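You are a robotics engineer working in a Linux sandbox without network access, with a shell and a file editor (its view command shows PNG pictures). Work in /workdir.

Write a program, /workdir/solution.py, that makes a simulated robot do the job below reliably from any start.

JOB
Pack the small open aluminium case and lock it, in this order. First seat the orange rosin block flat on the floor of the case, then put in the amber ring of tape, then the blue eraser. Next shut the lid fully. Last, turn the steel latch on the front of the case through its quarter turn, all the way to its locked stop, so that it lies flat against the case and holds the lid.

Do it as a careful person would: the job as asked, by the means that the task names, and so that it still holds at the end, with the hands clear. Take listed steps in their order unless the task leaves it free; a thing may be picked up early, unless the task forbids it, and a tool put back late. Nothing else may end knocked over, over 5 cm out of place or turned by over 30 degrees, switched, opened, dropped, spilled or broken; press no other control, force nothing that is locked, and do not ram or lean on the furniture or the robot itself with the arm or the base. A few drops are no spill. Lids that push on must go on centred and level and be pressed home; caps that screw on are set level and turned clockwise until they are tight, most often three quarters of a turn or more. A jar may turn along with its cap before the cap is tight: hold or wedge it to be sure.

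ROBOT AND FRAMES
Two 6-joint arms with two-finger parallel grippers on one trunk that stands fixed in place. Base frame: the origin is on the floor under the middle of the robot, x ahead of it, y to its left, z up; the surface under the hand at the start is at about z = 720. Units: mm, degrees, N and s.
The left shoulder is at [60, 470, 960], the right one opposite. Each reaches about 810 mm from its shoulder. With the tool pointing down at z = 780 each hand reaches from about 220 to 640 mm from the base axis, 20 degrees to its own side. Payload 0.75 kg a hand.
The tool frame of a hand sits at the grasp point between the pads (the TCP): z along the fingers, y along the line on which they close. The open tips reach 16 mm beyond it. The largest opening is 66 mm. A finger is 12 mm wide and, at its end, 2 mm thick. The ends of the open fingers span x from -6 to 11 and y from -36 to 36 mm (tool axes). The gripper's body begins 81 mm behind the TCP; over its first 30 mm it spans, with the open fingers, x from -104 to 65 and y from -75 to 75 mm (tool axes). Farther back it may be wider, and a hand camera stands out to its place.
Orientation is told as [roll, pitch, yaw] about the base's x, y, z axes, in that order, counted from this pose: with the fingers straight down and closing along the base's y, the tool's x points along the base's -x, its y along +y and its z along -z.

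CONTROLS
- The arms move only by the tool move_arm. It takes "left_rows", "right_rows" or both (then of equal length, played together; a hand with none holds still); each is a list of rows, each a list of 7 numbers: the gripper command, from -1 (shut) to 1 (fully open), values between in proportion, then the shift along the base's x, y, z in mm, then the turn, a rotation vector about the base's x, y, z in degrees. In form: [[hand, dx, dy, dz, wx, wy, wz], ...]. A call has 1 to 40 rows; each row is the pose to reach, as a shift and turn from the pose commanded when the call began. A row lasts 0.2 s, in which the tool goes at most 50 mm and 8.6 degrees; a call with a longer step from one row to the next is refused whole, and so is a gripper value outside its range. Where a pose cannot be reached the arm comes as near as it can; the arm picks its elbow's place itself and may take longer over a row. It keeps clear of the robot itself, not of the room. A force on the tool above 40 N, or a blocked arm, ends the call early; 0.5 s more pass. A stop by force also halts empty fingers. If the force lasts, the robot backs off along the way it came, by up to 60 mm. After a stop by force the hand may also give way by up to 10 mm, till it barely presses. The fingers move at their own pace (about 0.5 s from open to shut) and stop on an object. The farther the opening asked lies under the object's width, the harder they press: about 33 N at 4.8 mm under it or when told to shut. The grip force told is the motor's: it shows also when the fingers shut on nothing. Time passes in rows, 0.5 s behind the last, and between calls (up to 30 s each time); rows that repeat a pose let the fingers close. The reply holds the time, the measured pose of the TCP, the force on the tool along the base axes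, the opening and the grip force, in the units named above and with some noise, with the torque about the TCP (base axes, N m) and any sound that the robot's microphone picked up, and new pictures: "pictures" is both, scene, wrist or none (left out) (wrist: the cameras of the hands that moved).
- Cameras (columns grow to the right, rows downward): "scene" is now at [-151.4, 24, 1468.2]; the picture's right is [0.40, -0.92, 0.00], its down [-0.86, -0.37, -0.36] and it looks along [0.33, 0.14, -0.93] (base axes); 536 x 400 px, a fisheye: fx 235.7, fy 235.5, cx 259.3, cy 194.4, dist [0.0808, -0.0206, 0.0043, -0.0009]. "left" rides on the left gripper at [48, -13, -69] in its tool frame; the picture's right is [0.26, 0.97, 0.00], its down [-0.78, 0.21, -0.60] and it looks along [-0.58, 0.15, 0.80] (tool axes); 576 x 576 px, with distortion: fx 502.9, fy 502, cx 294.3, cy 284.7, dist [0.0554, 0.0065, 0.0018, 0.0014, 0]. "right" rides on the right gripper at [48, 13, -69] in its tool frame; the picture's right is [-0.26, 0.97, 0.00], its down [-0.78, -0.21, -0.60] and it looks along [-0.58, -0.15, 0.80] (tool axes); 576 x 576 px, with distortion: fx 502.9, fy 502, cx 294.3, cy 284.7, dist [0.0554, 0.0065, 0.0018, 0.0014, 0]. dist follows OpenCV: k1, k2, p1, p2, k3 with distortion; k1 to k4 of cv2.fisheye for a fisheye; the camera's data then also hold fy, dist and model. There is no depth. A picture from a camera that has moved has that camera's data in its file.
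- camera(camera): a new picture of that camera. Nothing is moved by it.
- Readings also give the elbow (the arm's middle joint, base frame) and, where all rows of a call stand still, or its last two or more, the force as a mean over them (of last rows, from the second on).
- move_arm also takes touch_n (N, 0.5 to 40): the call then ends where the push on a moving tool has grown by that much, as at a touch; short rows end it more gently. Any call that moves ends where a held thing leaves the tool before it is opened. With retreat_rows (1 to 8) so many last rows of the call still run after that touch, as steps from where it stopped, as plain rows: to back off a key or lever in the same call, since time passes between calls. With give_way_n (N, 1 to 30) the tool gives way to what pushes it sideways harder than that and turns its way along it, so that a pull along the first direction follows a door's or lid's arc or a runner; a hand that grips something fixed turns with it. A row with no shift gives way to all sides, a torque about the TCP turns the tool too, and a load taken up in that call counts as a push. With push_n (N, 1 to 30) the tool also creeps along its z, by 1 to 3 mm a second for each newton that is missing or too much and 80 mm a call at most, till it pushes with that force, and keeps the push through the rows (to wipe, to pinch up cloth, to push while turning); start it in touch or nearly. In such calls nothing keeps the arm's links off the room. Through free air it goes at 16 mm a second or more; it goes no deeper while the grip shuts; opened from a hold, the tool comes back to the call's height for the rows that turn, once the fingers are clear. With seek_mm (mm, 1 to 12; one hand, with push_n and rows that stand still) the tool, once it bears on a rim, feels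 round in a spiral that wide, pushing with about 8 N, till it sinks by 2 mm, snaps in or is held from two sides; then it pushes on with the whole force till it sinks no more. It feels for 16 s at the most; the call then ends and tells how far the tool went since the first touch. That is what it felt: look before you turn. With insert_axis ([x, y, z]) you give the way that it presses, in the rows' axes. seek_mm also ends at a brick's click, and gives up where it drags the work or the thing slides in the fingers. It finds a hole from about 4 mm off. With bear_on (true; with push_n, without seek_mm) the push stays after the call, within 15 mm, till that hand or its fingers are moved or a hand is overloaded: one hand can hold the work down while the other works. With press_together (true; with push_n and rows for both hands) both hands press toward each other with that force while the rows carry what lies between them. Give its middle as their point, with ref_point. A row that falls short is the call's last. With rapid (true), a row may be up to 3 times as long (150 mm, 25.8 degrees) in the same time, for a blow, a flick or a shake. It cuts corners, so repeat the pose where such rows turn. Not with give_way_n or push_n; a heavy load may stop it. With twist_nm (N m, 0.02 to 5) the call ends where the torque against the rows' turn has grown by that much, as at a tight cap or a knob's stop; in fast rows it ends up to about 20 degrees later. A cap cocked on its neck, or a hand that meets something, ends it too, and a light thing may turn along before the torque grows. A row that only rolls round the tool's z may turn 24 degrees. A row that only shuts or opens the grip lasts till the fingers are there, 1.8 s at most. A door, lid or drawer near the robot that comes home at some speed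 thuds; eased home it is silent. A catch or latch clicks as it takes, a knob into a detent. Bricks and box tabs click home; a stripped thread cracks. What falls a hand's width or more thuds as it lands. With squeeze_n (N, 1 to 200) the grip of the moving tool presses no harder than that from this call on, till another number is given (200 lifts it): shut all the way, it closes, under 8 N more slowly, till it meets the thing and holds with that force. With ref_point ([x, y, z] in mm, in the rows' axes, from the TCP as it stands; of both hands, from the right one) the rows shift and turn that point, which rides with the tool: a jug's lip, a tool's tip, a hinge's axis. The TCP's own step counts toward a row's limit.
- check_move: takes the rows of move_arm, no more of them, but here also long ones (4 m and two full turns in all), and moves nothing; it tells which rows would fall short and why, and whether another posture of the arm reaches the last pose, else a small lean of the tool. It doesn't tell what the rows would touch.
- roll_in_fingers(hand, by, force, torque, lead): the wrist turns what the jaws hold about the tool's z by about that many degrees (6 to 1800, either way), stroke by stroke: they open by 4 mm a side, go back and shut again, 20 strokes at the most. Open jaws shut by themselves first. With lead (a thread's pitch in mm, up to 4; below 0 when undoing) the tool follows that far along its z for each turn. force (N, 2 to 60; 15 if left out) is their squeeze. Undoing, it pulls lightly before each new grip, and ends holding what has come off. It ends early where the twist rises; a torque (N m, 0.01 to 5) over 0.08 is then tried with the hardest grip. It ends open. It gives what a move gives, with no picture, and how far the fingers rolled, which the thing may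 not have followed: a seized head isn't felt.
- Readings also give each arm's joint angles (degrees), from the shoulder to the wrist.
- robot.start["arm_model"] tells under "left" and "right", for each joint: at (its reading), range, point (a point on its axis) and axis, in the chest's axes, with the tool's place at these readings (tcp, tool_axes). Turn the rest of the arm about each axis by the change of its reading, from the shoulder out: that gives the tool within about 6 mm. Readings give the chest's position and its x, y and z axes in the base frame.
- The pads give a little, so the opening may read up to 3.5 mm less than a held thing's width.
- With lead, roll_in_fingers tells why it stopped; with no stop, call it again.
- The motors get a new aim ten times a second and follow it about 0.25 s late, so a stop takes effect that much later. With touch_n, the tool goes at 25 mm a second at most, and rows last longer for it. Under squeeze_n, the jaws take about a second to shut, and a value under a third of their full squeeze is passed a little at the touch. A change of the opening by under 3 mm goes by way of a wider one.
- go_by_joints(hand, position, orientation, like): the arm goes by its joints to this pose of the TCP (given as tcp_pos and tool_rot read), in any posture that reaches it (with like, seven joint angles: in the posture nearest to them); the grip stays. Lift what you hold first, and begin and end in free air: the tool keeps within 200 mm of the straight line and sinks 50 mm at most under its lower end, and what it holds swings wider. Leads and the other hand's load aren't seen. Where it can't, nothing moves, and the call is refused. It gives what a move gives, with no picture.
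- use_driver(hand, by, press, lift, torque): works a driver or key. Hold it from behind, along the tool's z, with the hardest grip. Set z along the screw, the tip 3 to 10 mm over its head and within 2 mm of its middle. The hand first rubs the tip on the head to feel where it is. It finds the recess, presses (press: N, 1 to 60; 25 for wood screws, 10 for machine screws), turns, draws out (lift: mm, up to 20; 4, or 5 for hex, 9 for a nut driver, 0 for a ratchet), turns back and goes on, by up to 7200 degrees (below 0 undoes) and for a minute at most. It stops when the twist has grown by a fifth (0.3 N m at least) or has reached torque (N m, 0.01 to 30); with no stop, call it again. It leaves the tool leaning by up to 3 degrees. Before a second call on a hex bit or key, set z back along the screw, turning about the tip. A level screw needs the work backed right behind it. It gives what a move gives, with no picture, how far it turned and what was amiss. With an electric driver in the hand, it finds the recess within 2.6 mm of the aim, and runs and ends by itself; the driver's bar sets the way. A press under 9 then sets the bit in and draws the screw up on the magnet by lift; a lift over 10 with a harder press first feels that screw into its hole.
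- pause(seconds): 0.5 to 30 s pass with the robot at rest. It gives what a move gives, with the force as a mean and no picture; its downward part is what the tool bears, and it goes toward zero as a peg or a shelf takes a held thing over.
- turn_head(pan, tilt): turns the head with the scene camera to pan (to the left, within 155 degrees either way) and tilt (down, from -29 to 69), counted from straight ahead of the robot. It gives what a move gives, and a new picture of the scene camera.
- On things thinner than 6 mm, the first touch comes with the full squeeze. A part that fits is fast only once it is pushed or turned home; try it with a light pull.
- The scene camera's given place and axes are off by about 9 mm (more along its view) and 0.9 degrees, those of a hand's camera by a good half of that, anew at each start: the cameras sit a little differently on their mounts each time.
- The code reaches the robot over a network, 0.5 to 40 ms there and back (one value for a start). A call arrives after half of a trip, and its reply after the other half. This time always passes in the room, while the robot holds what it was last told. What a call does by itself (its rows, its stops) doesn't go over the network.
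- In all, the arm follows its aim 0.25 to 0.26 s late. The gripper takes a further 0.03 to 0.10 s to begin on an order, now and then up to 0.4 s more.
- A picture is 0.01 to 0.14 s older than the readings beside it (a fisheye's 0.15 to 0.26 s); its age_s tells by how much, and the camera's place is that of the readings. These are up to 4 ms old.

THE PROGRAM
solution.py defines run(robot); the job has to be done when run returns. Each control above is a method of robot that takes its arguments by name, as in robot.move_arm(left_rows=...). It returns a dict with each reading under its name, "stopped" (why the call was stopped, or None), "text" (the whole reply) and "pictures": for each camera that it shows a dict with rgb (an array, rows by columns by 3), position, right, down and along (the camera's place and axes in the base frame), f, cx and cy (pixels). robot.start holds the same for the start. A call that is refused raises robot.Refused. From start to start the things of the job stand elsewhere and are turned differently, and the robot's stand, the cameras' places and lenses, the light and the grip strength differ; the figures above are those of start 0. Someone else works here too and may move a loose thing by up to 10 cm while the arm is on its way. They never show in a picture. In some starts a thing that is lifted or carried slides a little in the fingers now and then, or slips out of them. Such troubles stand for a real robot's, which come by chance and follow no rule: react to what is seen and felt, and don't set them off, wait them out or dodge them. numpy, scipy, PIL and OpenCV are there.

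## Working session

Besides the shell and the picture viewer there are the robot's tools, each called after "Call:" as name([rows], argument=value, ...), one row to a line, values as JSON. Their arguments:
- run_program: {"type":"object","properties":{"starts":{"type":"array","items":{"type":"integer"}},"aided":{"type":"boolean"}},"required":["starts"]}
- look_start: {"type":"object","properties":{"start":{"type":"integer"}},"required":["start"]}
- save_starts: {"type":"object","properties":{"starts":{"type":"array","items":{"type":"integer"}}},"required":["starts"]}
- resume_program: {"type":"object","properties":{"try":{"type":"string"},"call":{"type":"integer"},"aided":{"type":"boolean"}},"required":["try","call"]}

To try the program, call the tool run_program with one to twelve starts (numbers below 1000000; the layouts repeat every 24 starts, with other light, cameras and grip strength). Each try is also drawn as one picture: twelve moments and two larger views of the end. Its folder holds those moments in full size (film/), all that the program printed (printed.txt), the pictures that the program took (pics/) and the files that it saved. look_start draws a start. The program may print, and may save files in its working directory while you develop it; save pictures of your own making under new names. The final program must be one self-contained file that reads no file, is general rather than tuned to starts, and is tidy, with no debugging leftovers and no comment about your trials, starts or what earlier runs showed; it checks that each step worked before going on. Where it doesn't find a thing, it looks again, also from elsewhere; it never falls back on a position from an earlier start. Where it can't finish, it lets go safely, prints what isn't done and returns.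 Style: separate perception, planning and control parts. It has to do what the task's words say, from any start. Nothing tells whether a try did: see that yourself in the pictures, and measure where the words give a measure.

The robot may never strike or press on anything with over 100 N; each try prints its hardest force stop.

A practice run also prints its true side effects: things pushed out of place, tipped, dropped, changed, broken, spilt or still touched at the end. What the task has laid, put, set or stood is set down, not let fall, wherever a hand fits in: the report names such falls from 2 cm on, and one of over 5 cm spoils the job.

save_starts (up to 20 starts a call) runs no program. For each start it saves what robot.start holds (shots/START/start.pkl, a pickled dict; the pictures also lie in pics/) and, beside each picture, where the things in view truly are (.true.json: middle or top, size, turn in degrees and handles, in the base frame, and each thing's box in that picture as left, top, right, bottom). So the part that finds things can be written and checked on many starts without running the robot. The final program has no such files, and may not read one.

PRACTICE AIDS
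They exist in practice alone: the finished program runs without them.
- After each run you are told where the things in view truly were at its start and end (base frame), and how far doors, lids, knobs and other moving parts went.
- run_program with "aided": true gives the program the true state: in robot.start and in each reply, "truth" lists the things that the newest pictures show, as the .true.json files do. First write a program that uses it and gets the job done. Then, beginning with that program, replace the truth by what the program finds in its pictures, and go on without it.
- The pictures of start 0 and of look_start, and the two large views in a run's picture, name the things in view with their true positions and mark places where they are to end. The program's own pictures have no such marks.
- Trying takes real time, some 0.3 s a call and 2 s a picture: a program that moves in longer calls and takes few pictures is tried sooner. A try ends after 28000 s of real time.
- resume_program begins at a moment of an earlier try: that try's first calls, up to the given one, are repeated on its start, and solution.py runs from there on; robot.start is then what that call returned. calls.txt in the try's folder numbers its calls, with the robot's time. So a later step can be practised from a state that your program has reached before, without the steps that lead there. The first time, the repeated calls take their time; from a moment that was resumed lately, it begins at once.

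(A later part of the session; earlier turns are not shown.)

```bash
cd /workdir && wc -l src/*.py && cat src/a_geometry.py src/b_view.py
```

```text
  223 src/a_geometry.py
  149 src/b_view.py
   35 src/c_fingers.py
  119 src/d_case.py
  136 src/e_things.py
   48 src/f_calibrate.py
  325 src/k_plan.py
  209 src/m_control.py
  445 src/p_job.py
 1689 total
"""Packs the rosin, the tape and the eraser into the aluminium case, shuts it and locks it.

Parts: geometry, perception, planning, control, job.  Units are mm, degrees and N.
"""
import contextlib
import copy
import functools
import itertools
from dataclasses import dataclass

import cv2
import numpy as np
from scipy.optimize import least_squares
from scipy.spatial.transform import Rotation

# ======================================================================================
# Geometry: frames, the arms' kinematics and the shapes of the things
# ======================================================================================

HANDS = ("left", "right")
SIDE = {"left": 1.0, "right": -1.0}
TABLE_Z = 720.0
UP = np.array([0.0, 0.0, 1.0])
POINTING_DOWN = np.diag([-1.0, 1.0, -1.0])
TIP = np.array([2.5, 0.0, 16.0])  # middle between the finger ends, in the tool frame
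FULL_OPENING = 66.0

UPPER_ARM, UPPER_ARM_CRANK, FOREARM, WRIST_TO_TCP = 305.94, 11.31, 300.0, 199.8


def rot_x(angle):
    c, s = np.cos(np.radians(angle)), np.sin(np.radians(angle))
    return np.array([[1, 0, 0], [0, c, -s], [0, s, c]])


def rot_y(angle):
    c, s = np.cos(np.radians(angle)), np.sin(np.radians(angle))
    return np.array([[c, 0, s], [0, 1, 0], [-s, 0, c]])


def rot_z(angle):
    c, s = np.cos(np.radians(angle)), np.sin(np.radians(angle))
    return np.array([[c, -s, 0], [s, c, 0], [0, 0, 1]])


def rot_vec(vector):
    return cv2.Rodrigues(np.radians(np.asarray(vector, float)))[0]


def turn_of(matrix):
    return Rotation.from_matrix(matrix).as_rotvec(degrees=True)


def norm(vectors):
    return np.sqrt(np.einsum("...i,...i", vectors, vectors))


def unit(vectors):
    vectors = np.asarray(vectors, float)
    return vectors / np.maximum(norm(vectors), 1e-9)[..., None]


def wrap(angle, period=360.0):
    return (angle + period / 2) % period - period / 2


class Pose:
    """A rigid frame: origin p, axes in the columns of R.  Calling it maps points out of it."""

    def __init__(self, p=(0, 0, 0), R=None):
        self.p = np.array(p, float)
        self.R = np.eye(3) if R is None else np.array(R, float)

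    def __call__(self, points):
        return np.asarray(points, float) @ self.R.T + self.p

    def __matmul__(self, other):
        return Pose(self(other.p), self.R @ other.R)

    def inverse(self):
        return Pose(-self.p @ self.R, self.R.T)

    def local(self, points):
        return (np.asarray(points, float) - self.p) @ self.R

    def shifted(self, shift):
        return Pose(self.p + shift, self.R)

    def nudged(self, change):
        """Shifted by change[:3] and turned about its origin by the rotation vector change[3:]."""
        return Pose(self.p + change[:3], rot_vec(change[3:6]) @ self.R)

    @property
    def yaw(self):
        return np.degrees(np.arctan2(self.R[1, 0] - self.R[0, 1], self.R[0, 0] + self.R[1, 1]))

    @property
    def tilt(self):
        return np.degrees(np.arccos(np.clip(self.R[2, 2], -1, 1)))


class Box:
    """A block between two corners that are given in a frame."""

    def __init__(self, frame, low, high):
        low, high = np.array(low, float), np.array(high, float)
        self.frame, self.half = frame @ Pose((low + high) / 2), np.abs(high - low) / 2

    def distance(self, points):
        """Distance of points from the block, below zero inside it."""
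        beyond = np.abs(self.frame.local(points)) - self.half
        deepest = np.maximum(np.maximum(beyond[..., 0], beyond[..., 1]), beyond[..., 2])
        return norm(np.maximum(beyond, 0)) + np.minimum(deepest, 0)

    def surface(self, spacing):
        ticks = [np.linspace(-1, 1, 2 + int(2 * half / spacing)) for half in self.half]
        grid = np.array(list(itertools.product(*ticks)))
        return self.frame(grid[np.abs(grid).max(axis=1) == 1] * self.half)


def leaning(lean, yaw=0.0):
    """Tool axes with the fingers tilted from straight down toward the heading yaw."""
    return rot_z(yaw) @ rot_y(-lean) @ POINTING_DOWN


def tool_at(tip, R):
    """The tool pose with the axes R whose finger ends are at tip."""
    return Pose(np.asarray(tip, float) - R @ TIP, R)


def in_work_area(point):
    return 170 < point[0] < 640 and abs(point[1]) < 450


def shoulder(hand):
    return np.array([60.0, 470.0 * SIDE[hand], 960.0])


def forward(hand, q):
    """The tool pose for six joint angles."""
    s = -SIDE[hand]
    waist = rot_z(s * q[0])
    forearm = waist @ rot_y(q[1] + q[2])
    R = forearm @ rot_z(s * q[3]) @ rot_y(q[4]) @ rot_z(s * q[5])
    elbow = shoulder(hand) + waist @ rot_y(q[1] + UPPER_ARM_CRANK)[:, 2] * UPPER_ARM
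    return Pose(elbow + forearm[:, 2] * FOREARM + R[:, 2] * WRIST_TO_TCP, R)


def inverse(hand, tool):
    """Joint angles for a tool pose, elbow up.  Out of reach, the elbow comes out straight."""
    s = -SIDE[hand]
    wrist = tool.p - tool.R[:, 2] * WRIST_TO_TCP - shoulder(hand)
    waist = np.degrees(np.arctan2(wrist[1], wrist[0]))
    cos_bend = (wrist @ wrist - UPPER_ARM ** 2 - FOREARM ** 2) / (2 * UPPER_ARM * FOREARM)
    bend = np.arccos(np.clip(cos_bend, -1, 1))
    upper = np.degrees(np.arctan2(norm(wrist[:2]), wrist[2])
                       - np.arctan2(FOREARM * np.sin(bend), UPPER_ARM + FOREARM * np.cos(bend)))
    bend = np.degrees(bend)
    M = (rot_z(waist) @ rot_y(upper + bend)).T @ tool.R
    roll, pitch, spin = np.degrees([np.arctan2(M[1, 2], M[0, 2]),
                                    np.arccos(np.clip(M[2, 2], -1, 1)),
                                    np.arctan2(M[2, 1], -M[2, 0])])
    return np.array([s * waist, upper - UPPER_ARM_CRANK, bend + UPPER_ARM_CRANK,
                     s * roll, pitch, s * spin])


def finger_hull(side, opening):
    """Corners of one wedge-shaped finger in the tool frame."""
    sections = [(16.0, -2.4, 7.4, 0.1, 1.7), (-28.0, -18.0, 16.5, 4.4, 21.5),
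                (-43.0, -23.5, 28.5, 5.9, 25.5), (-54.0, -21.0, 26.0, 7.0, 26.0)]
    return np.array([[x, side * (opening / 2 + y), z] for z, x0, x1, y0, y1 in sections
                     for x in (x0, x1) for y in (y0, y1)])


# The case's frame lies under its middle: x from the latch to the hinge, z up.
CASE_HALF = np.array([38.0, 54.0])
CASE_WALL, CASE_FLOOR, CASE_RIM = 3.0, 3.0, 50.0
LID_HINGE, LID_OPEN, LID_THICKNESS = np.array([39.0, 0.0, 50.0]), 100.0, 32.0
LATCH_PIVOT, LATCH_OPEN = np.array([-41.0, 0.0, 22.0]), 80.0


def hinged(pivot, angle):
    return Pose(pivot, rot_y(angle)) @ Pose(-pivot)


def lid_frame(angle):
    """Maps points of the shut lid to where they are at an opening angle."""
    return hinged(LID_HINGE, angle)


def latch_frame(angle):
    """Maps points of the locked latch to where they are at an opening angle."""
    return hinged(LATCH_PIVOT, -angle)


@dataclass(frozen=True)
class Thing:
    """A thing to pack.  Its frame lies at its middle; the fingers take it across its y."""
    name: str
    colour: str
    size: tuple
    rounding: float
    bore: float = 0.0  # the hole of a ring

    @property
    def half(self):
        return np.array(self.size) / 2

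    def hull(self):
        core = self.half - self.rounding
        if self.bore:
            profile = core * [1, 0, 1] + self.rounding * unit([[1, 0, 0], [1, 0, 1], [0, 0, 1]])
            profile = np.concatenate([profile, profile * [1, 1, -1]])
            return np.concatenate([profile @ rot_z(angle).T for angle in range(0, 360, 10)])
        corner = core + self.rounding * unit(list(itertools.product((0, 1), repeat=3))[1:])
        return np.concatenate([corner * signs for signs in itertools.product((1, -1), repeat=3)])


ROSIN = Thing("rosin block", "orange", (46.0, 36.0, 16.0), 2.0)
TAPE = Thing("ring of tape", "orange", (40.3, 40.3, 12.0), 0.2, bore=28.0)
ERASER = Thing("eraser", "blue", (49.6, 15.6, 8.0), 3.0)
THINGS = (ROSIN, TAPE, ERASER)


# ======================================================================================
# Perception
# ======================================================================================

def sample(image, pixels):
    """Bilinear values of an image at pixels of shape (rows, columns, 2)."""
    return np.atleast_3d(cv2.remap(image, pixels.astype(np.float32), None, cv2.INTER_LINEAR,
                                   borderMode=cv2.BORDER_REPLICATE))


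def best_first(options):
    return sorted(options, key=lambda option: -option[0])


def camera_pose(picture):
    axes = np.array([picture["right"], picture["down"], picture["along"]], float).T
    return Pose(picture["position"], Rotation.from_matrix(axes).as_matrix())


def nominal_mount(hand):
    """Where a hand's camera is meant to sit, in the tool frame."""
    s = SIDE[hand]
    right = unit([0.256 * s, 0.9667, 0.0])
    down = unit(np.cross([-0.5768, 0.1527 * s, 0.8025], right))
    return Pose([48.0, -12.7 * s, -69.0], np.array([right, down, np.cross(right, down)]).T)


class HandView:
    """An undistorted picture of a hand camera, with the tool pose that was read for it."""

    def __init__(self, hand, picture, opening, mount_shift):
        self.focal = np.array([picture["f"], picture["fy"]])
        self.centre = np.array([picture["cx"], picture["cy"]])
        matrix = np.array([[self.focal[0], 0, self.centre[0]],
                           [0, self.focal[1], self.centre[1]], [0, 0, 1]])
        self.size = np.array(picture["rgb"].shape[1::-1])
        source, _ = cv2.initUndistortRectifyMap(matrix, np.array(picture["dist"], float), None,
                                                matrix, tuple(self.size), cv2.CV_32FC2)
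        self.rgb = sample(np.asarray(picture["rgb"], np.float32), source)
        self.valid = ((source > 1) & (source < self.size - 2)).all(axis=2)
        self.shade = np.log(cv2.GaussianBlur(self.rgb, (0, 0), 0.7) + 25.0)
        self.hand, self.opening = hand, opening
        self.tool = camera_pose(picture) @ nominal_mount(hand).inverse()
        self.mount = nominal_mount(hand).shifted(mount_shift)

    def project(self, points):
        """Pixels of points that are given in the tool frame."""
        seen = self.mount.local(points)
        return seen[..., :2] / np.maximum(seen[..., 2:], 1.0) * self.focal + self.centre

    def scale_at(self, point):
        """Pixels per mm at a point in the tool frame."""
        return self.focal[0] / norm(point - self.mount.p)

    def ray(self, pixel):
        """Direction through a pixel, in the tool frame."""
        return self.mount.R @ unit(np.append((np.asarray(pixel) - self.centre) / self.focal, 1.0))

    def within(self, mask, pixels):
        index = np.clip(np.rint(pixels).astype(int), 0, self.size - 1)
        return mask[index[..., 1], index[..., 0]] & (np.abs(index - pixels) < 1).all(axis=-1)


class Edges:
    """Points along straight model edges.  Each edge is (start, end, bright): bright is a
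    direction toward the side that looks brighter, or None where either side may."""

    def __init__(self, segments, spacing):
        rows = []
        for index, (start, end, bright) in enumerate(segments):
            start, end = np.array(start, float), np.array(end, float)
            count = max(1, int(norm(end - start) / spacing))
            rows += [(start + (end - start) * (i + 0.5) / count, unit(end - start),
                      np.zeros(3) if bright is None else bright, index) for i in range(count)]
        self.points, self.along, self.bright, self.segment = map(np.array, zip(*rows))

    def seen(self, view, pose):
        """Pixels and normals (toward the bright side) of the model at a pose in the tool frame."""
        pixels = view.project(pose(self.points))
        along = unit(view.project(pose(self.points + self.along)) - pixels)
        normals = along[:, ::-1] * [1, -1]
        to_bright = view.project(pose(self.points + self.bright)) - pixels
        return pixels, normals * np.where((normals * to_bright).sum(1) < 0, -1, 1)[:, None]

    def contrast(self, step):
        """Edge strength from colour steps of shape (points, any, 3)."""
        signed = self.bright.any(axis=1)[:, None]
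        return np.where(signed, step.mean(axis=-1), np.sqrt((step ** 2).mean(axis=-1)))


def search_edges(view, edges, poses, usable, reach, stride):
    """Slides the model over the picture from each pose; returns (score, pose), best first."""
    shifts = np.arange(-reach, reach + 1, stride)
    shifts = np.stack(np.meshgrid(shifts, shifts), -1).reshape(-1, 2)
    soft = cv2.GaussianBlur(view.shade, (0, 0), 0.4 * stride)
    matches = []
    for pose in poses:
        pixels, normals = edges.seen(view, pose)
        at, across = pixels[:, None] + shifts, 0.8 * stride * normals[:, None]
        strength = edges.contrast(sample(soft, at + across) - sample(soft, at - across))
        score = (np.tanh(strength / 0.5) * view.within(usable, at)).mean(axis=0)
        middle = pose(edges.points.mean(axis=0))
        distance = norm(middle - view.mount.p)
        target = view.mount.p + distance * view.ray(view.project(middle) + shifts[score.argmax()])
        matches.append((score.max(), pose.shifted(target - middle)))
    return best_first(matches)


def snap_edges(view, edges, pose, usable, reach):
    """For each model point the best picture edge along its normal: pixel, normal, weight."""
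    pixels, normals = edges.seen(view, pose)
    steps = np.arange(-reach - 1.5, reach + 1.6, 0.5)
    profile = sample(view.shade, pixels[:, None] + normals[:, None] * steps[:, None])
    strength, steps = edges.contrast(profile[:, 4:] - profile[:, :-4]), steps[2:-2]
    before, here, after = strength[:, :-2], strength[:, 1:-1], strength[:, 2:]
    peaks = np.where((here >= before) & (here >= after), np.maximum(here, 0), 0)
    rows, best = np.arange(len(pixels)), (peaks / (1 + (steps[1:-1] / reach) ** 2)).argmax(axis=1)
    before, here, after = before[rows, best], here[rows, best], after[rows, best]
    finer = np.clip(0.25 * (after - before) / np.maximum(2 * here - before - after, 1e-6), -1, 1)
    found = pixels + normals * (steps[best + 1] + finer)[:, None]
    weight = np.clip((peaks[rows, best] - 0.03) / 0.15, 0, 1)
    return found, normals, weight * (view.within(usable, pixels) & view.within(usable, found))


def fit_edges(view, edges, pose, usable, prior, reaches=(7, 5, 3, 2)):
    """Refines a pose on the picture's edges; prior(pose) gives further residuals.
    Returns the pose and, per point, how well it lies on an edge (0 to 1)."""
    for reach in reaches:
        found, normals, weight = snap_edges(view, edges, pose, usable, reach)

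        def misses(candidate):
            return ((view.project(candidate(edges.points)) - found) * normals).sum(axis=1)

        def residuals(change):
            candidate = pose.nudged(change)
            miss = misses(candidate)
            softened = miss / (1 + (miss / (0.3 * reach)) ** 2) ** 0.35
            return np.concatenate([0.4 * np.sqrt(weight) * softened, prior(candidate)])

        pose = pose.nudged(least_squares(residuals, np.zeros(6), max_nfev=15).x)
    return pose, weight * np.exp(-0.5 * (misses(pose) / (0.45 * reaches[-1])) ** 2)


def found_share(view, edges, pose, usable, on_edge, least_in_sight=0.6):
    """The share of the model's edges in sight that the picture bears out."""
    in_sight = view.within(usable, view.project(pose(edges.points))).sum()
    return on_edge.sum() / max(in_sight, least_in_sight * len(on_edge))
```

```bash
cd /workdir && cat src/m_control.py
```

```text
# ======================================================================================
# Control
# ======================================================================================

ROW_TIME, MAX_ROWS = 0.2, 40
FAST, CAREFUL, SLOW = 150.0, 60.0, 25.0  # mm/s
SHORTFALLS = ("out of reach", "would meet")


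class Setback(Exception):
    """A step did not go as planned."""


def gravity_sag(hand, q):
    """How far ahead of each soft joint its command has to lie to bear the arm's weight."""
    s = -SIDE[hand]
    forearm = rot_y(q[1] + q[2])
    wrist = forearm @ rot_z(s * q[3])
    moment = np.cross(UP, (wrist @ rot_y(q[4]))[:, 2])
    upper, fore = np.sin(np.radians(q[1] + UPPER_ARM_CRANK)), forearm[0, 2]
    return np.array([0, -1.06 * upper - 0.76 * fore, -0.34 * fore - 0.06 * moment[1],
                     -0.09 * s * moment @ forearm[:, 2], 0.15 * moment @ wrist[:, 1], 0])


def joint_lag(hand, q, heading):
    """Sag plus friction, for joints that last moved in the directions of heading."""
    sag = gravity_sag(hand, q)
    return sag + heading * (np.array([0.13, 0.29, 0.25, 0.13, 0.21, 0.15]) + 0.63 * np.abs(sag))


def subdivided(hand, path, max_shift, max_turn):
    """A joint path with so many steps put in that the tool's steps stay within the limits."""
    fine = [path[0]]
    for a, b in zip(path, path[1:]):
        poses = [forward(hand, a + (b - a) * t) for t in np.linspace(0, 1, 7)]
        need = max(max(norm(v.p - u.p) / max_shift, norm(turn_of(v.R @ u.R.T)) / max_turn)
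                   for u, v in zip(poses, poses[1:]))
        count = max(1, int(np.ceil(6 * need)))
        fine += [a + (b - a) * (i + 1) / count for i in range(count)]
    return fine


def in_turns(hand, path, stretched):
    """Near full stretch, the friction of a shoulder and an elbow that turn against each other
    reads as a force that can stop the robot.  Returns a path on which they take turns there,
    the one that lifts the hand first."""
    def bent(q, shoulder_angle, elbow_angle):
        wrist = forward(hand, [q[0], shoulder_angle, elbow_angle, *q[3:]])(-WRIST_TO_TCP * UP)
        axes = forward(hand, q).R
        return inverse(hand, Pose(wrist + axes[:, 2] * WRIST_TO_TCP, axes))

    result = [path[0]]
    for q in path[1:]:
        last = result[-1]
        step = q - last
        if min(q[2], last[2]) > stretched or step[1] * step[2] >= 0:
            result.append(q)
        elif abs(step[2]) < 0.7:
            result.append(bent(q, q[1] + step[2] / 2, last[2]))
        else:
            stairs = np.linspace(last, q, 2 + int(min(abs(step[2]), 2 * abs(step[1])) / 5))
            for a, b in zip(stairs, stairs[1:]):
                result += [bent((a + b) / 2, *np.minimum(a, b)[1:3]), b]
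    return result


class Link:
    """Calls the robot and keeps its newest readings."""

    def __init__(self, robot):
        self.robot = robot
        self.readings = dict(robot.start)
        self.clicks = 0

    def call(self, control, **arguments):
        try:
            reply = getattr(self.robot, control)(**arguments)
        except self.robot.Refused as refusal:
            raise Setback(f"{control} refused: {refusal}") from refusal
        self.readings.update(reply)
        self.clicks += sum("click" in line for line in reply["text"].splitlines()
                           if "heard" in line)
        return reply


class Arm:
    """Moves one arm along joint paths, making up for sag, friction and joint offsets."""

    def __init__(self, link, hand):
        self.link, self.hand = link, hand
        self.offset = np.zeros(6)  # true minus read joint angles
        self.mount_shift = np.zeros(3)
        self.heading = np.zeros(6)  # the direction in which each joint moved last
        self.bias, self.band, self.learnt_heading = np.zeros((3, 6))  # lag beyond the model
        self.stretched = 58.0  # elbow angle below which shoulder and elbow take turns
        self.grip = 1.0
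        self.last_look = None
        self.load = None  # the thing in the fingers and its pose in the tool frame
        self.command, self.command_known = self._command_for(self.q), True

    @property
    def opening(self):
        return self.link.readings[self.hand + "_width"]

    @property
    def holding(self):
        return self.load is not None and self.opening > 0.4 * self.load[0].size[1]

    @property
    def q(self):
        readings = self.link.readings
        axes = forward(self.hand, np.delete(readings[self.hand + "_joint angles"], 2)).R
        return inverse(self.hand, Pose(readings[self.hand + "_tcp_pos"], axes)) + self.offset

    @property
    def tool(self):
        return forward(self.hand, self.q)

    def _command_for(self, q):
        return (q - self.offset + joint_lag(self.hand, q, self.heading)
                + self.bias + self.heading * self.band)

    def _learn(self):
        """Takes the lag at which the arm has come to rest in free air into the model."""
        if self.command_known:
            miss = 0.6 * np.clip(self.command - self._command_for(self.q), -0.8, 0.8)
            to_band = 0.4 * (self.heading * self.learnt_heading < 0)
            self.band = np.clip(self.band + to_band * miss * self.heading, -0.25, 0.4)
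            self.bias = self.bias + (1 - to_band) * miss
        else:
            self.command, self.command_known = self._command_for(self.q), True
        self.learnt_heading = self.heading

    def _play(self, commands, **options):
        commands = subdivided(self.hand, [self.command] + commands, 45.0, 7.8)[1:]
        for first in range(0, len(commands), MAX_ROWS):
            batch = commands[first:first + MAX_ROWS]
            start = forward(self.hand, self.command)
            poses = [forward(self.hand, q) for q in batch]
            rows = [[float(v) for v in (self.grip, *(p.p - start.p), *turn_of(p.R @ start.R.T))]
                    for p in poses]
            reply = self.link.call("move_arm", **{self.hand + "_rows": rows}, **options)
            self.command = batch[-1]
            trouble = reply["stopped"] or next((s for s in SHORTFALLS if s in reply["text"]), None)
            if trouble:
                self.heading = np.zeros(6)
                self.command, self.command_known = self._command_for(self.q), False
                self.stretched += 15 * ("force" in trouble)
                raise Setback(f"the {self.hand} arm stopped ({trouble})")

    def follow(self, path, speed=FAST, touching=False):
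        """Moves through joint waypoints.  With touching, the path may end against something."""
        path = subdivided(self.hand, [self.q] + list(path), speed * ROW_TIME,
                          min(7.0, 0.6 * speed * ROW_TIME))
        path, commands = in_turns(self.hand, path, self.stretched), []
        for a, b in zip(path, path[1:]):
            before, turning = self.heading, np.abs(b - a) > 0.02
            self.heading = np.where(turning, np.sign(b - a), before)
            if min(a[2], b[2]) <= self.stretched and self.heading[1] * self.heading[2] < 0:
                idle = 2 if turning[1] else 1
                self.heading[idle] = -0.6 * np.sign(self.heading[idle])
            if np.abs(self.heading - before)[1:3].max() > 0.5:
                commands.append(self._command_for(a))
            commands.append(self._command_for(b))
        easing = self._command_for(0.3 * path[-2] + 0.7 * path[-1])
        self._play(commands[:-1] + [easing] + commands[-1:] * 3)
        if not touching:
            self._learn()

    def move(self, *poses, speed=CAREFUL, touching=False):
        """Moves the tool through poses on straight lines."""
        self.follow([inverse(self.hand, pose) for pose in straight_poses([self.tool, *poses])],
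                    speed, touching)

    def miss(self, pose):
        """Where the finger ends are, counted from where a pose has them."""
        return self.tool(TIP) - pose(TIP)

    def lower(self, goal):
        """Lowers the hand through a pose until something holds it up.
        Returns how far above the pose that was."""
        start = self.miss(goal)[2]
        for height in (36, 22, 9, -5, -9, -13):
            if height < start - 6:
                aim = goal.shifted(height * UP)
                self.move(aim, speed=SLOW, touching=True)
                if self.miss(aim)[2] > (7 if height > 0 else 3):
                    break
                if height > 0:
                    self._learn()
        return self.miss(goal)[2]

    def set_opening(self, opening):
        """Moves the fingers; the arm stays where it is and no longer presses."""
        self.grip = float(np.clip(2 * opening / FULL_OPENING - 1, -1, 1))
        for _ in range(3):
            before = self.opening
            self._play([self._command_for(self.q)] * 3)
            if abs(self.opening - opening) < 1.5 or abs(self.opening - before) < 0.5:
                break

    def look(self):
        """A picture of the hand's camera, and the true tool pose for it."""
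        picture = self.link.call("camera", camera=self.hand)["pictures"][self.hand]
        view = HandView(self.hand, picture, self.opening, self.mount_shift)
        self.last_look = view, forward(self.hand, inverse(self.hand, view.tool) + self.offset)
        return self.last_look
```

```bash
cd /workdir && cat src/p_job.py
```

```text
# ======================================================================================
# Job
# ======================================================================================

# Attitudes of a looking hand: lean, yaw toward the other arm's side, distance.
WIDE_VIEWS = [(12, 0, 370), (5, 15, 350)]
FRONT_VIEWS = [(18, 0, 215), (24, 10, 230), (30, 20, 250), (36, 30, 260)]
CALIBRATION_VIEWS = [[(10, 0, 260), (18, 5, 260), (26, 15, 260)],
                     [(12, 42, 215), (20, 42, 230)],
                     [(24, -12, 185), (24, 0, 195), (28, 15, 215)]]
STEEP_VIEWS = [(lean, yaw, 235) for lean in range(-10, 31, 5) for yaw in (25, 40)]
SURVEY_VIEWS = [(lean, yaw, distance) for distance in (320, 280) for lean in (-20, -10, 0, 10)
                for yaw in (0, 30)]


class Workplace:
    """Moves the hands about and keeps up what is known of the scene."""

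    def __init__(self, robot):
        self.link = Link(robot)
        self.arms = [Arm(self.link, hand) for hand in HANDS]
        self.case = None
        self.lid_angle = LID_OPEN
        self.lying = {}  # thing yet to be packed: pose in the base frame
        self.packed = {}  # thing: pose in the case's frame

    def obstacles(self, arm=None, without=None, latch_angle=LATCH_OPEN):
        boxes = [Box(pose, -thing.half, thing.half) for thing, pose in self.lying.items()
                 if thing is not without]
        if self.case is not None:
            boxes += case_boxes(self.case, self.lid_angle, latch_angle)
        if arm is not None:
            boxes += [whole_hand(other.tool) for other in self.arms if other is not arm]
        return boxes

    def arms_near(self, point):
        return sorted(self.arms, key=lambda arm: norm(arm.tool.p - point))

    def arm_for(self, point):
        return min(self.arms, key=lambda arm: norm(shoulder(arm.hand) - point))

    # ---- moving about ----

    def open_wide(self, arm):
        """Draws an empty hand up until it has room, and opens it."""
        if arm.opening < FULL_OPENING - 2:
            space = Space(self.obstacles(), FULL_OPENING)
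            rise = next((z for z in range(0, 100, 10) if space.along(arm.tool.shifted(z * UP)) > 3),
                        100)
            if rise:
                arm.move(arm.tool.shifted(rise * UP))
            arm.set_opening(FULL_OPENING)

    def park(self, arm):
        rest = Pose([300, 340 * SIDE[arm.hand], 890], leaning(-20))
        if norm(arm.tool.p - rest.p) > 25:
            arm.follow(plan_route(arm, rest, Space(self.obstacles(arm), arm.opening)))

    def travel(self, arm, goal):
        """Takes a hand to a pose in free air, with the other hand out of the way."""
        for other in self.arms:
            if other is not arm:
                self.park(other)
        arm.follow(plan_route(arm, goal, Space(self.obstacles(arm), arm.opening, arm.load)),
                   FAST if arm.load is None else 0.7 * FAST)

    def look_at(self, arm, target, attitudes):
        goal = plan_view(arm, target, attitudes, Space(self.obstacles(), FULL_OPENING))
        if goal is None:
            raise Setback("there is no place to look from")
        self.open_wide(arm)
        self.travel(arm, goal)
        return arm.look()

    # ---- getting to know the hands ----

    def calibrate_cameras(self):
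        """Measures where each hand's camera sits, against several stretches of the table."""
        for arm in self.arms:
            self.park(arm)
        for arm in self.arms:
            fits = []
            while len(fits) < 4:
                if fits:
                    self.travel(arm, arm.tool.shifted([0, -60 * SIDE[arm.hand], -15]))
                fits = best_first(fits + [measure_mount(arm.look()[0])])
                if fits[0][0] > 0.8 or any(norm(fit[1] - fits[0][1]) < 1 for fit in fits[1:]):
                    break
            arm.mount_shift = fits[0][1]

    def calibrate_arms(self):
        """Finds the case, and from several views of it the arms' joint offsets."""
        sightings = [self.search_case()]

        def adopt():
            offsets, self.case, misses = calibrate(sightings)
            for each in self.arms:
                each.offset = offsets[each.hand]
            return misses

        adopt()
        for arm in self.arms_near(self.case.p):
            for attitudes in CALIBRATION_VIEWS:
                known = any(sighting.hand == arm.hand for sighting in sightings)
                view, tool = self.look_at(arm, self.case(UP * CASE_RIM), attitudes)
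                share, case = fit_case(view, case_edges(self.lid_angle), tool.inverse() @ self.case,
                                       (12, 4) if known else (24, 7), clear_of_fingers(view))
                if share > CASE_SEEN:
                    sightings.append(Sighting(arm.hand, inverse(arm.hand, view.tool), case))
                    adopt()
        misses = adopt()
        good = [sighting.hand for sighting, miss in zip(sightings, misses) if miss < 5]
        if min(good.count(hand) for hand in HANDS) < 2 or misses.max() > 15:
            for arm in self.arms:
                arm.offset = np.zeros(6)
            raise Setback("the views of the case do not agree")

    # ---- finding the case and the things ----

    def search_case(self):
        """Looks over the table until the case shows; notes it and returns that Sighting."""
        for x, y in ((470, 10), (470, -70), (470, 110), (380, -10), (470, -180), (470, 220)):
            target = np.array([x, y, TABLE_Z + CASE_RIM])
            arm = self.arm_for(target)
            view, tool = self.look_at(arm, target, WIDE_VIEWS)
            share, case = spot_case(view, tool, case_edges(self.lid_angle), target)
            if share > CASE_SEEN:
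                self.case = on_table(tool @ case)
                return Sighting(arm.hand, inverse(arm.hand, view.tool), case)
        raise Setback("the case is not to be seen")

    def view_case(self, arm, attitudes):
        """Looks at the case, searching anew if it has been moved, and notes how it and its lid
        stand.  Returns the view, its tool pose and the case's pose in the tool frame."""
        for searched in (False, True):
            view, tool = self.look_at(arm, self.case(45 * UP), attitudes)
            usable, expected = clear_of_fingers(view), tool.inverse() @ self.case
            for lid_angle, doubt in ((self.lid_angle, (12, 3)), (self.lid_angle, (24, 12)),
                                     (None, (18, 9))):
                share, case = fit_case(view, case_edges(lid_angle), expected, doubt, usable)
                if share > CASE_SEEN and stands_upright(tool @ case):
                    self.case = on_table(tool @ case)
                    self.lid_angle = measure_lid(view, case, usable)
                    return view, tool, case
            if not searched:
                self.search_case()
        raise Setback("the case cannot be made out")

    def note_things(self, view, tool):
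        """Notes the unpacked things that a picture shows, on the table or in the case.
        Returns them."""
        usable, seen = clear_of_fingers(view), []
        beside_case = usable & outside_of_case(view, tool.inverse() @ self.case)
        unpacked = [thing for thing in THINGS if thing not in self.packed]
        for thing in unpacked:
            fits = [find_lying(view, tool, thing, TABLE_Z, beside_case)]
            if thing is unpacked[0]:
                fits += [find_in_case(view, tool, self.case, thing, level, usable) for level in
                         [CASE_FLOOR] + [top_side(*below) for below in self.packed.items()]]
            share, pose = best_first(fits)[0]
            if share > THING_SEEN:
                self.lying[thing] = Pose(pose.p, rot_z(pose.yaw))
                seen.append(thing)
        return seen

    def survey(self, wanted, near):
        """Looks over the table, from a point outward, until the wanted things have shown."""
        missing = set(wanted)
        rounds = [[(330, y) for y in (-270, -135, 0, 135, 270)],
                  [(x, y) for x in (250, 470) for y in (-330, -200, -70, 70, 200, 330)]]
        for places in rounds:
            for place in sorted(places, key=lambda p: norm(p - near[:2])):
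                target = np.array([*place, TABLE_Z])
                with contextlib.suppress(Setback):
                    view, tool = self.look_at(self.arm_for(target), target, SURVEY_VIEWS)
                    missing -= set(self.note_things(view, tool))
                if not missing:
                    return

    def locate(self, thing, near):
        """Looks for a thing in the case, if the point is close to it, and then on the table."""
        self.lying.pop(thing, None)
        if norm((near - self.case.p)[:2]) < 120:
            for arm in self.arms_near(self.case.p):
                if thing in self.note_things(*self.view_case(arm, STEEP_VIEWS)[:2]):
                    return
        self.survey([thing], near)

    def in_case(self, thing):
        return (np.abs(self.case.local(self.lying[thing].p)[:2]) < CASE_HALF).all()


class Job(Workplace):
    """The steps of the job.  Each raises Setback where it has not worked, and may be run anew."""

    def __init__(self, robot):
        super().__init__(robot)
        self.last_place = np.array([330.0, 0.0, TABLE_Z])  # where a search for a thing begins

    # ---- taking a thing ----

    def seat_for(self, thing):
        """The floor for the first thing, the top of the highest one for the others."""
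        if not self.packed:
            return Seat(UP * CASE_FLOOR, 7.0)
        below, pose = max(self.packed.items(), key=lambda item: top_side(*item))
        room = CASE_HALF - CASE_WALL - 7 - thing.half[:2]
        return Seat(np.append(np.clip(pose.p[:2], -room, room), top_side(below, pose)), 2.0)

    def aim_afresh(self, thing, pick):
        """Looks at the thing.  Returns the Pick moved to where it shows, or None if that needs
        a new plan."""
        before = self.lying[thing]
        if thing not in self.note_things(*pick.arm.look()):
            return None
        seen = self.lying[thing]
        turn = 0.0 if thing.bore else wrap(seen.yaw - before.yaw, 180)
        pick = pick.moved(Pose(seen.p, rot_z(turn)) @ Pose(-before.p))
        room = Space(self.obstacles(without=thing), pick.opening).along(pick.above, pick.grasp)
        return pick if norm(seen.p - before.p) < 7 and abs(turn) < 6 and room > 0.5 else None

    def close_in(self, thing):
        """Brings a hand down to just short of the thing, looking on the way.
        Returns the Pick, or None if there is no way to take the thing."""
        for _ in range(4):
            pose, obstacles = self.lying[thing], self.obstacles(without=thing)
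            self.last_place = pose.p
            planned = (plan_pick(self.arms, self.case, thing, pose, self.seat_for(thing), obstacles)
                       or plan_pick(self.arms, self.case, thing, pose, None, obstacles))
            if planned is None:
                return None
            arm = planned.arm
            self.open_wide(arm)
            self.travel(arm, planned.above)
            pick = self.aim_afresh(thing, planned)
            if self.lying[thing] is pose:
                del self.lying[thing]
                raise Setback(f"the {thing.name} is no longer where it was")
            if pick is not None:
                arm.set_opening(pick.opening)
                arm.move(pick.near)
                final = self.aim_afresh(thing, pick)
                if final is not None:
                    return final
                arm.move(pick.above)
        raise Setback(f"the {thing.name} does not stay put")

    def take(self, thing, pick):
        arm = pick.arm
        arm.move(pick.grasp, speed=SLOW, touching=True)
        if 1.0 < arm.miss(pick.grasp)[2] < 4.5:
            arm.move(pick.grasp.shifted(-UP * arm.miss(pick.grasp)[2]), speed=SLOW, touching=True)
        miss = arm.miss(pick.grasp) @ arm.tool.R * [1, 0, 1]
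        if norm(miss) < 4.5:
            arm.set_opening(0)
        if not -5 < arm.opening - thing.size[1] < 2.5:
            arm.set_opening(pick.opening)
            arm.move(pick.above)
            raise Setback(f"the fingers missed the {thing.name}")
        del self.lying[thing]
        arm.load = thing, pick.in_hand.shifted(-miss)
        arm.move(*pick.way_up)

    def check_load(self, arm):
        """Looks at what the hand holds; returns whether it has slid in the fingers."""
        thing, expected = arm.load
        share, pose = find_held(arm.look()[0], thing, expected)
        if not arm.holding:
            raise Setback(f"the {thing.name} has left the fingers")
        slid = share > THING_SEEN and (norm(pose.p - expected.p) > 3
                                       or norm(turn_of(pose.R @ expected.R.T)) > 4)
        if slid:
            arm.load = thing, pose
        return slid

    # ---- setting it down ----

    def let_go(self, arm):
        """Opens the fingers a little and draws them out; returns where the thing was left."""
        thing, in_hand = arm.load
        pose, arm.load = arm.tool @ in_hand, None
        self.last_place = pose.p
        arm.set_opening(release_opening(thing))
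        arm.move(raised(arm.tool, TABLE_Z + CASE_RIM + 15))
        return pose

    def bring_over_seat(self, arm):
        """Carries the held thing over its seat; returns the tool pose that sets it down."""
        self.check_load(arm)
        for _ in range(4):
            thing, in_hand = arm.load
            placing = plan_placing(arm, self.case, thing, in_hand, self.seat_for(thing))
            if placing is None:
                raise Setback(f"the {thing.name} does not go in as it is held")
            above = over_rim(placing[1], thing, in_hand)
            if norm(arm.miss(above)) > 6 or norm(turn_of(above.R @ arm.tool.R.T)) > 3:
                self.travel(arm, above.shifted(6 * UP))
                arm.move(above, speed=SLOW)
                if self.check_load(arm):
                    continue
            return placing[1]
        raise Setback(f"the {thing.name} keeps sliding in the fingers")

    def set_in_case(self, arm):
        """Sets the held thing on its seat; returns its pose in the case's frame, as felt."""
        goal = self.bring_over_seat(arm)
        (thing, in_hand), (view, tool) = arm.load, arm.last_look
        usable = clear_of_fingers(view) & ~grown(outline_mask(view, in_hand(thing.hull)), 8)
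        if not case_in_place(view, case_edges(self.lid_angle), tool.inverse() @ self.case, usable):
            raise Setback("the case is not where it was")
        if abs(arm.lower(goal)) > 7:
            raise Setback(f"the {thing.name} did not come to rest on its seat")
        return self.case.inverse() @ self.let_go(arm)

    def empty_hands(self):
        """Lays a thing that is still held on the table, or notes where it was lost."""
        for arm in self.arms:
            if arm.holding:
                thing, in_hand = arm.load
                goal = plan_resting(arm, thing, in_hand, self.obstacles())
                if goal is None:
                    goal = arm.tool.shifted(UP * (TABLE_Z - underside(thing, arm.tool @ in_hand)))
                else:
                    self.travel(arm, goal.shifted(30 * UP))
                arm.lower(goal)
                self.let_go(arm)
                self.view_case(arm, FRONT_VIEWS)
            elif arm.load is not None:
                self.last_place, arm.load = arm.tool(TIP), None

    def pack(self, thing):
        self.empty_hands()
        if thing not in self.lying:
            self.locate(thing, self.last_place)
        if thing not in self.lying:
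            raise Setback(f"the {thing.name} is not to be seen")
        pick = self.close_in(thing)
        if pick is not None:
            self.take(thing, pick)
            felt = self.set_in_case(pick.arm)
            self.locate(thing, self.case.p)
            self.lying.setdefault(thing, self.case @ felt)
        if not self.in_case(thing):
            raise Setback(f"the {thing.name} is still outside the case")
        self.packed[thing] = self.case.inverse() @ self.lying.pop(thing)

    # ---- shutting and locking ----

    def arm_and_way(self, plan):
        """The nearest arm that reaches all the poses of a plan for the lid, and those poses."""
        for arm in self.arms_near(self.case.p):
            tools = plan(arm.hand, self.case, self.lid_angle)
            if reachable(arm, *tools):
                return arm, tools
        raise Setback("the lid is out of reach")

    def lead_lid_down(self):
        arm, (beside, *swing, away) = self.arm_and_way(plan_lid_swing)
        self.travel(arm, beside)
        arm.set_opening(FORK_OPENING)
        arm.move(between(beside, swing[0], 0.5))
        try:
            arm.move(swing[0], speed=SLOW)
            arm.move(*swing[1:-2], speed=SLOW)
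            arm.move(*swing[-2:], speed=SLOW, touching=True)
            self.lid_angle = 0
        finally:
            arm.move(arm.tool.shifted(away.p - swing[-1].p), speed=SLOW)

    def press_lid_home(self):
        arm, (above, *down) = self.arm_and_way(plan_lid_press)
        arm.set_opening(0)
        self.travel(arm, above)
        try:
            arm.move(*down, speed=SLOW, touching=True)
            self.lid_angle = 0
        finally:
            arm.move(above)

    def shut_lid(self):
        if self.lid_angle > 35:
            self.lead_lid_down()
        else:
            self.press_lid_home()
        self.view_case(self.arms_near(self.case.p)[0], FRONT_VIEWS)
        if self.lid_angle > 1:
            raise Setback(f"the lid stands open by {self.lid_angle} degrees")

    def lock_latch(self):
        for arm in self.arms_near(self.case.p):
            tools = plan_latch(arm, self.case, self.obstacles(latch_angle=None))
            if tools is not None:
                break
        else:
            raise Setback("the latch is out of reach")
        clicks, axes = self.link.clicks, tools[-1].R
        arm.set_opening(0)
        self.travel(arm, tools[0])
        arm.move(between(tools[0], tools[1], 0.7))
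        try:
            arm.move(*tools[1:3], speed=SLOW)
            arm.move(*tools[3:], speed=SLOW, touching=True)
            for x in range(-50, -31, 3):
                if self.link.clicks == clicks:
                    arm.move(tool_at(self.case([x, 0, 48]), axes), speed=SLOW, touching=True)
        finally:
            arm.move(arm.tool.shifted(self.case.R @ [-45, 0, 10]))
        view, _, case = self.view_case(arm, FRONT_VIEWS)
        angle = measure_latch(view, case)
        locked = self.link.clicks > clicks if angle is None else angle <= 2
        if not locked or self.lid_angle > 1:
            raise Setback("the latch is not at its stop")


def persist(step, tries):
    """Runs a step, anew after each setback, until it has worked."""
    for tries_left in reversed(range(tries)):
        try:
            return step()
        except Setback as setback:
            if not tries_left:
                raise
            print(f"{setback}; trying again")


def run(robot):
    job = Job(robot)
    steps = [("measure the cameras", job.calibrate_cameras, 3),
             ("find the case", job.calibrate_arms, 4),
             ("find the things", lambda: job.survey(THINGS, job.last_place), 1),
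             *((f"pack the {t.name}", functools.partial(job.pack, t), 9) for t in THINGS),
             ("shut the lid", job.shut_lid, 4),
             ("lock the latch", job.lock_latch, 4)]
    try:
        while steps:
            persist(*steps[0][1:])
            del steps[0]
        print("The case is packed, shut and locked.")
    except Setback as setback:
        print(f"Gave up: {setback}.  Not done: {', '.join(step[0] for step in steps)}.")
    for last_step in [job.empty_hands] + [functools.partial(job.park, arm) for arm in job.arms]:
        with contextlib.suppress(Setback):
            persist(last_step, 3)
```

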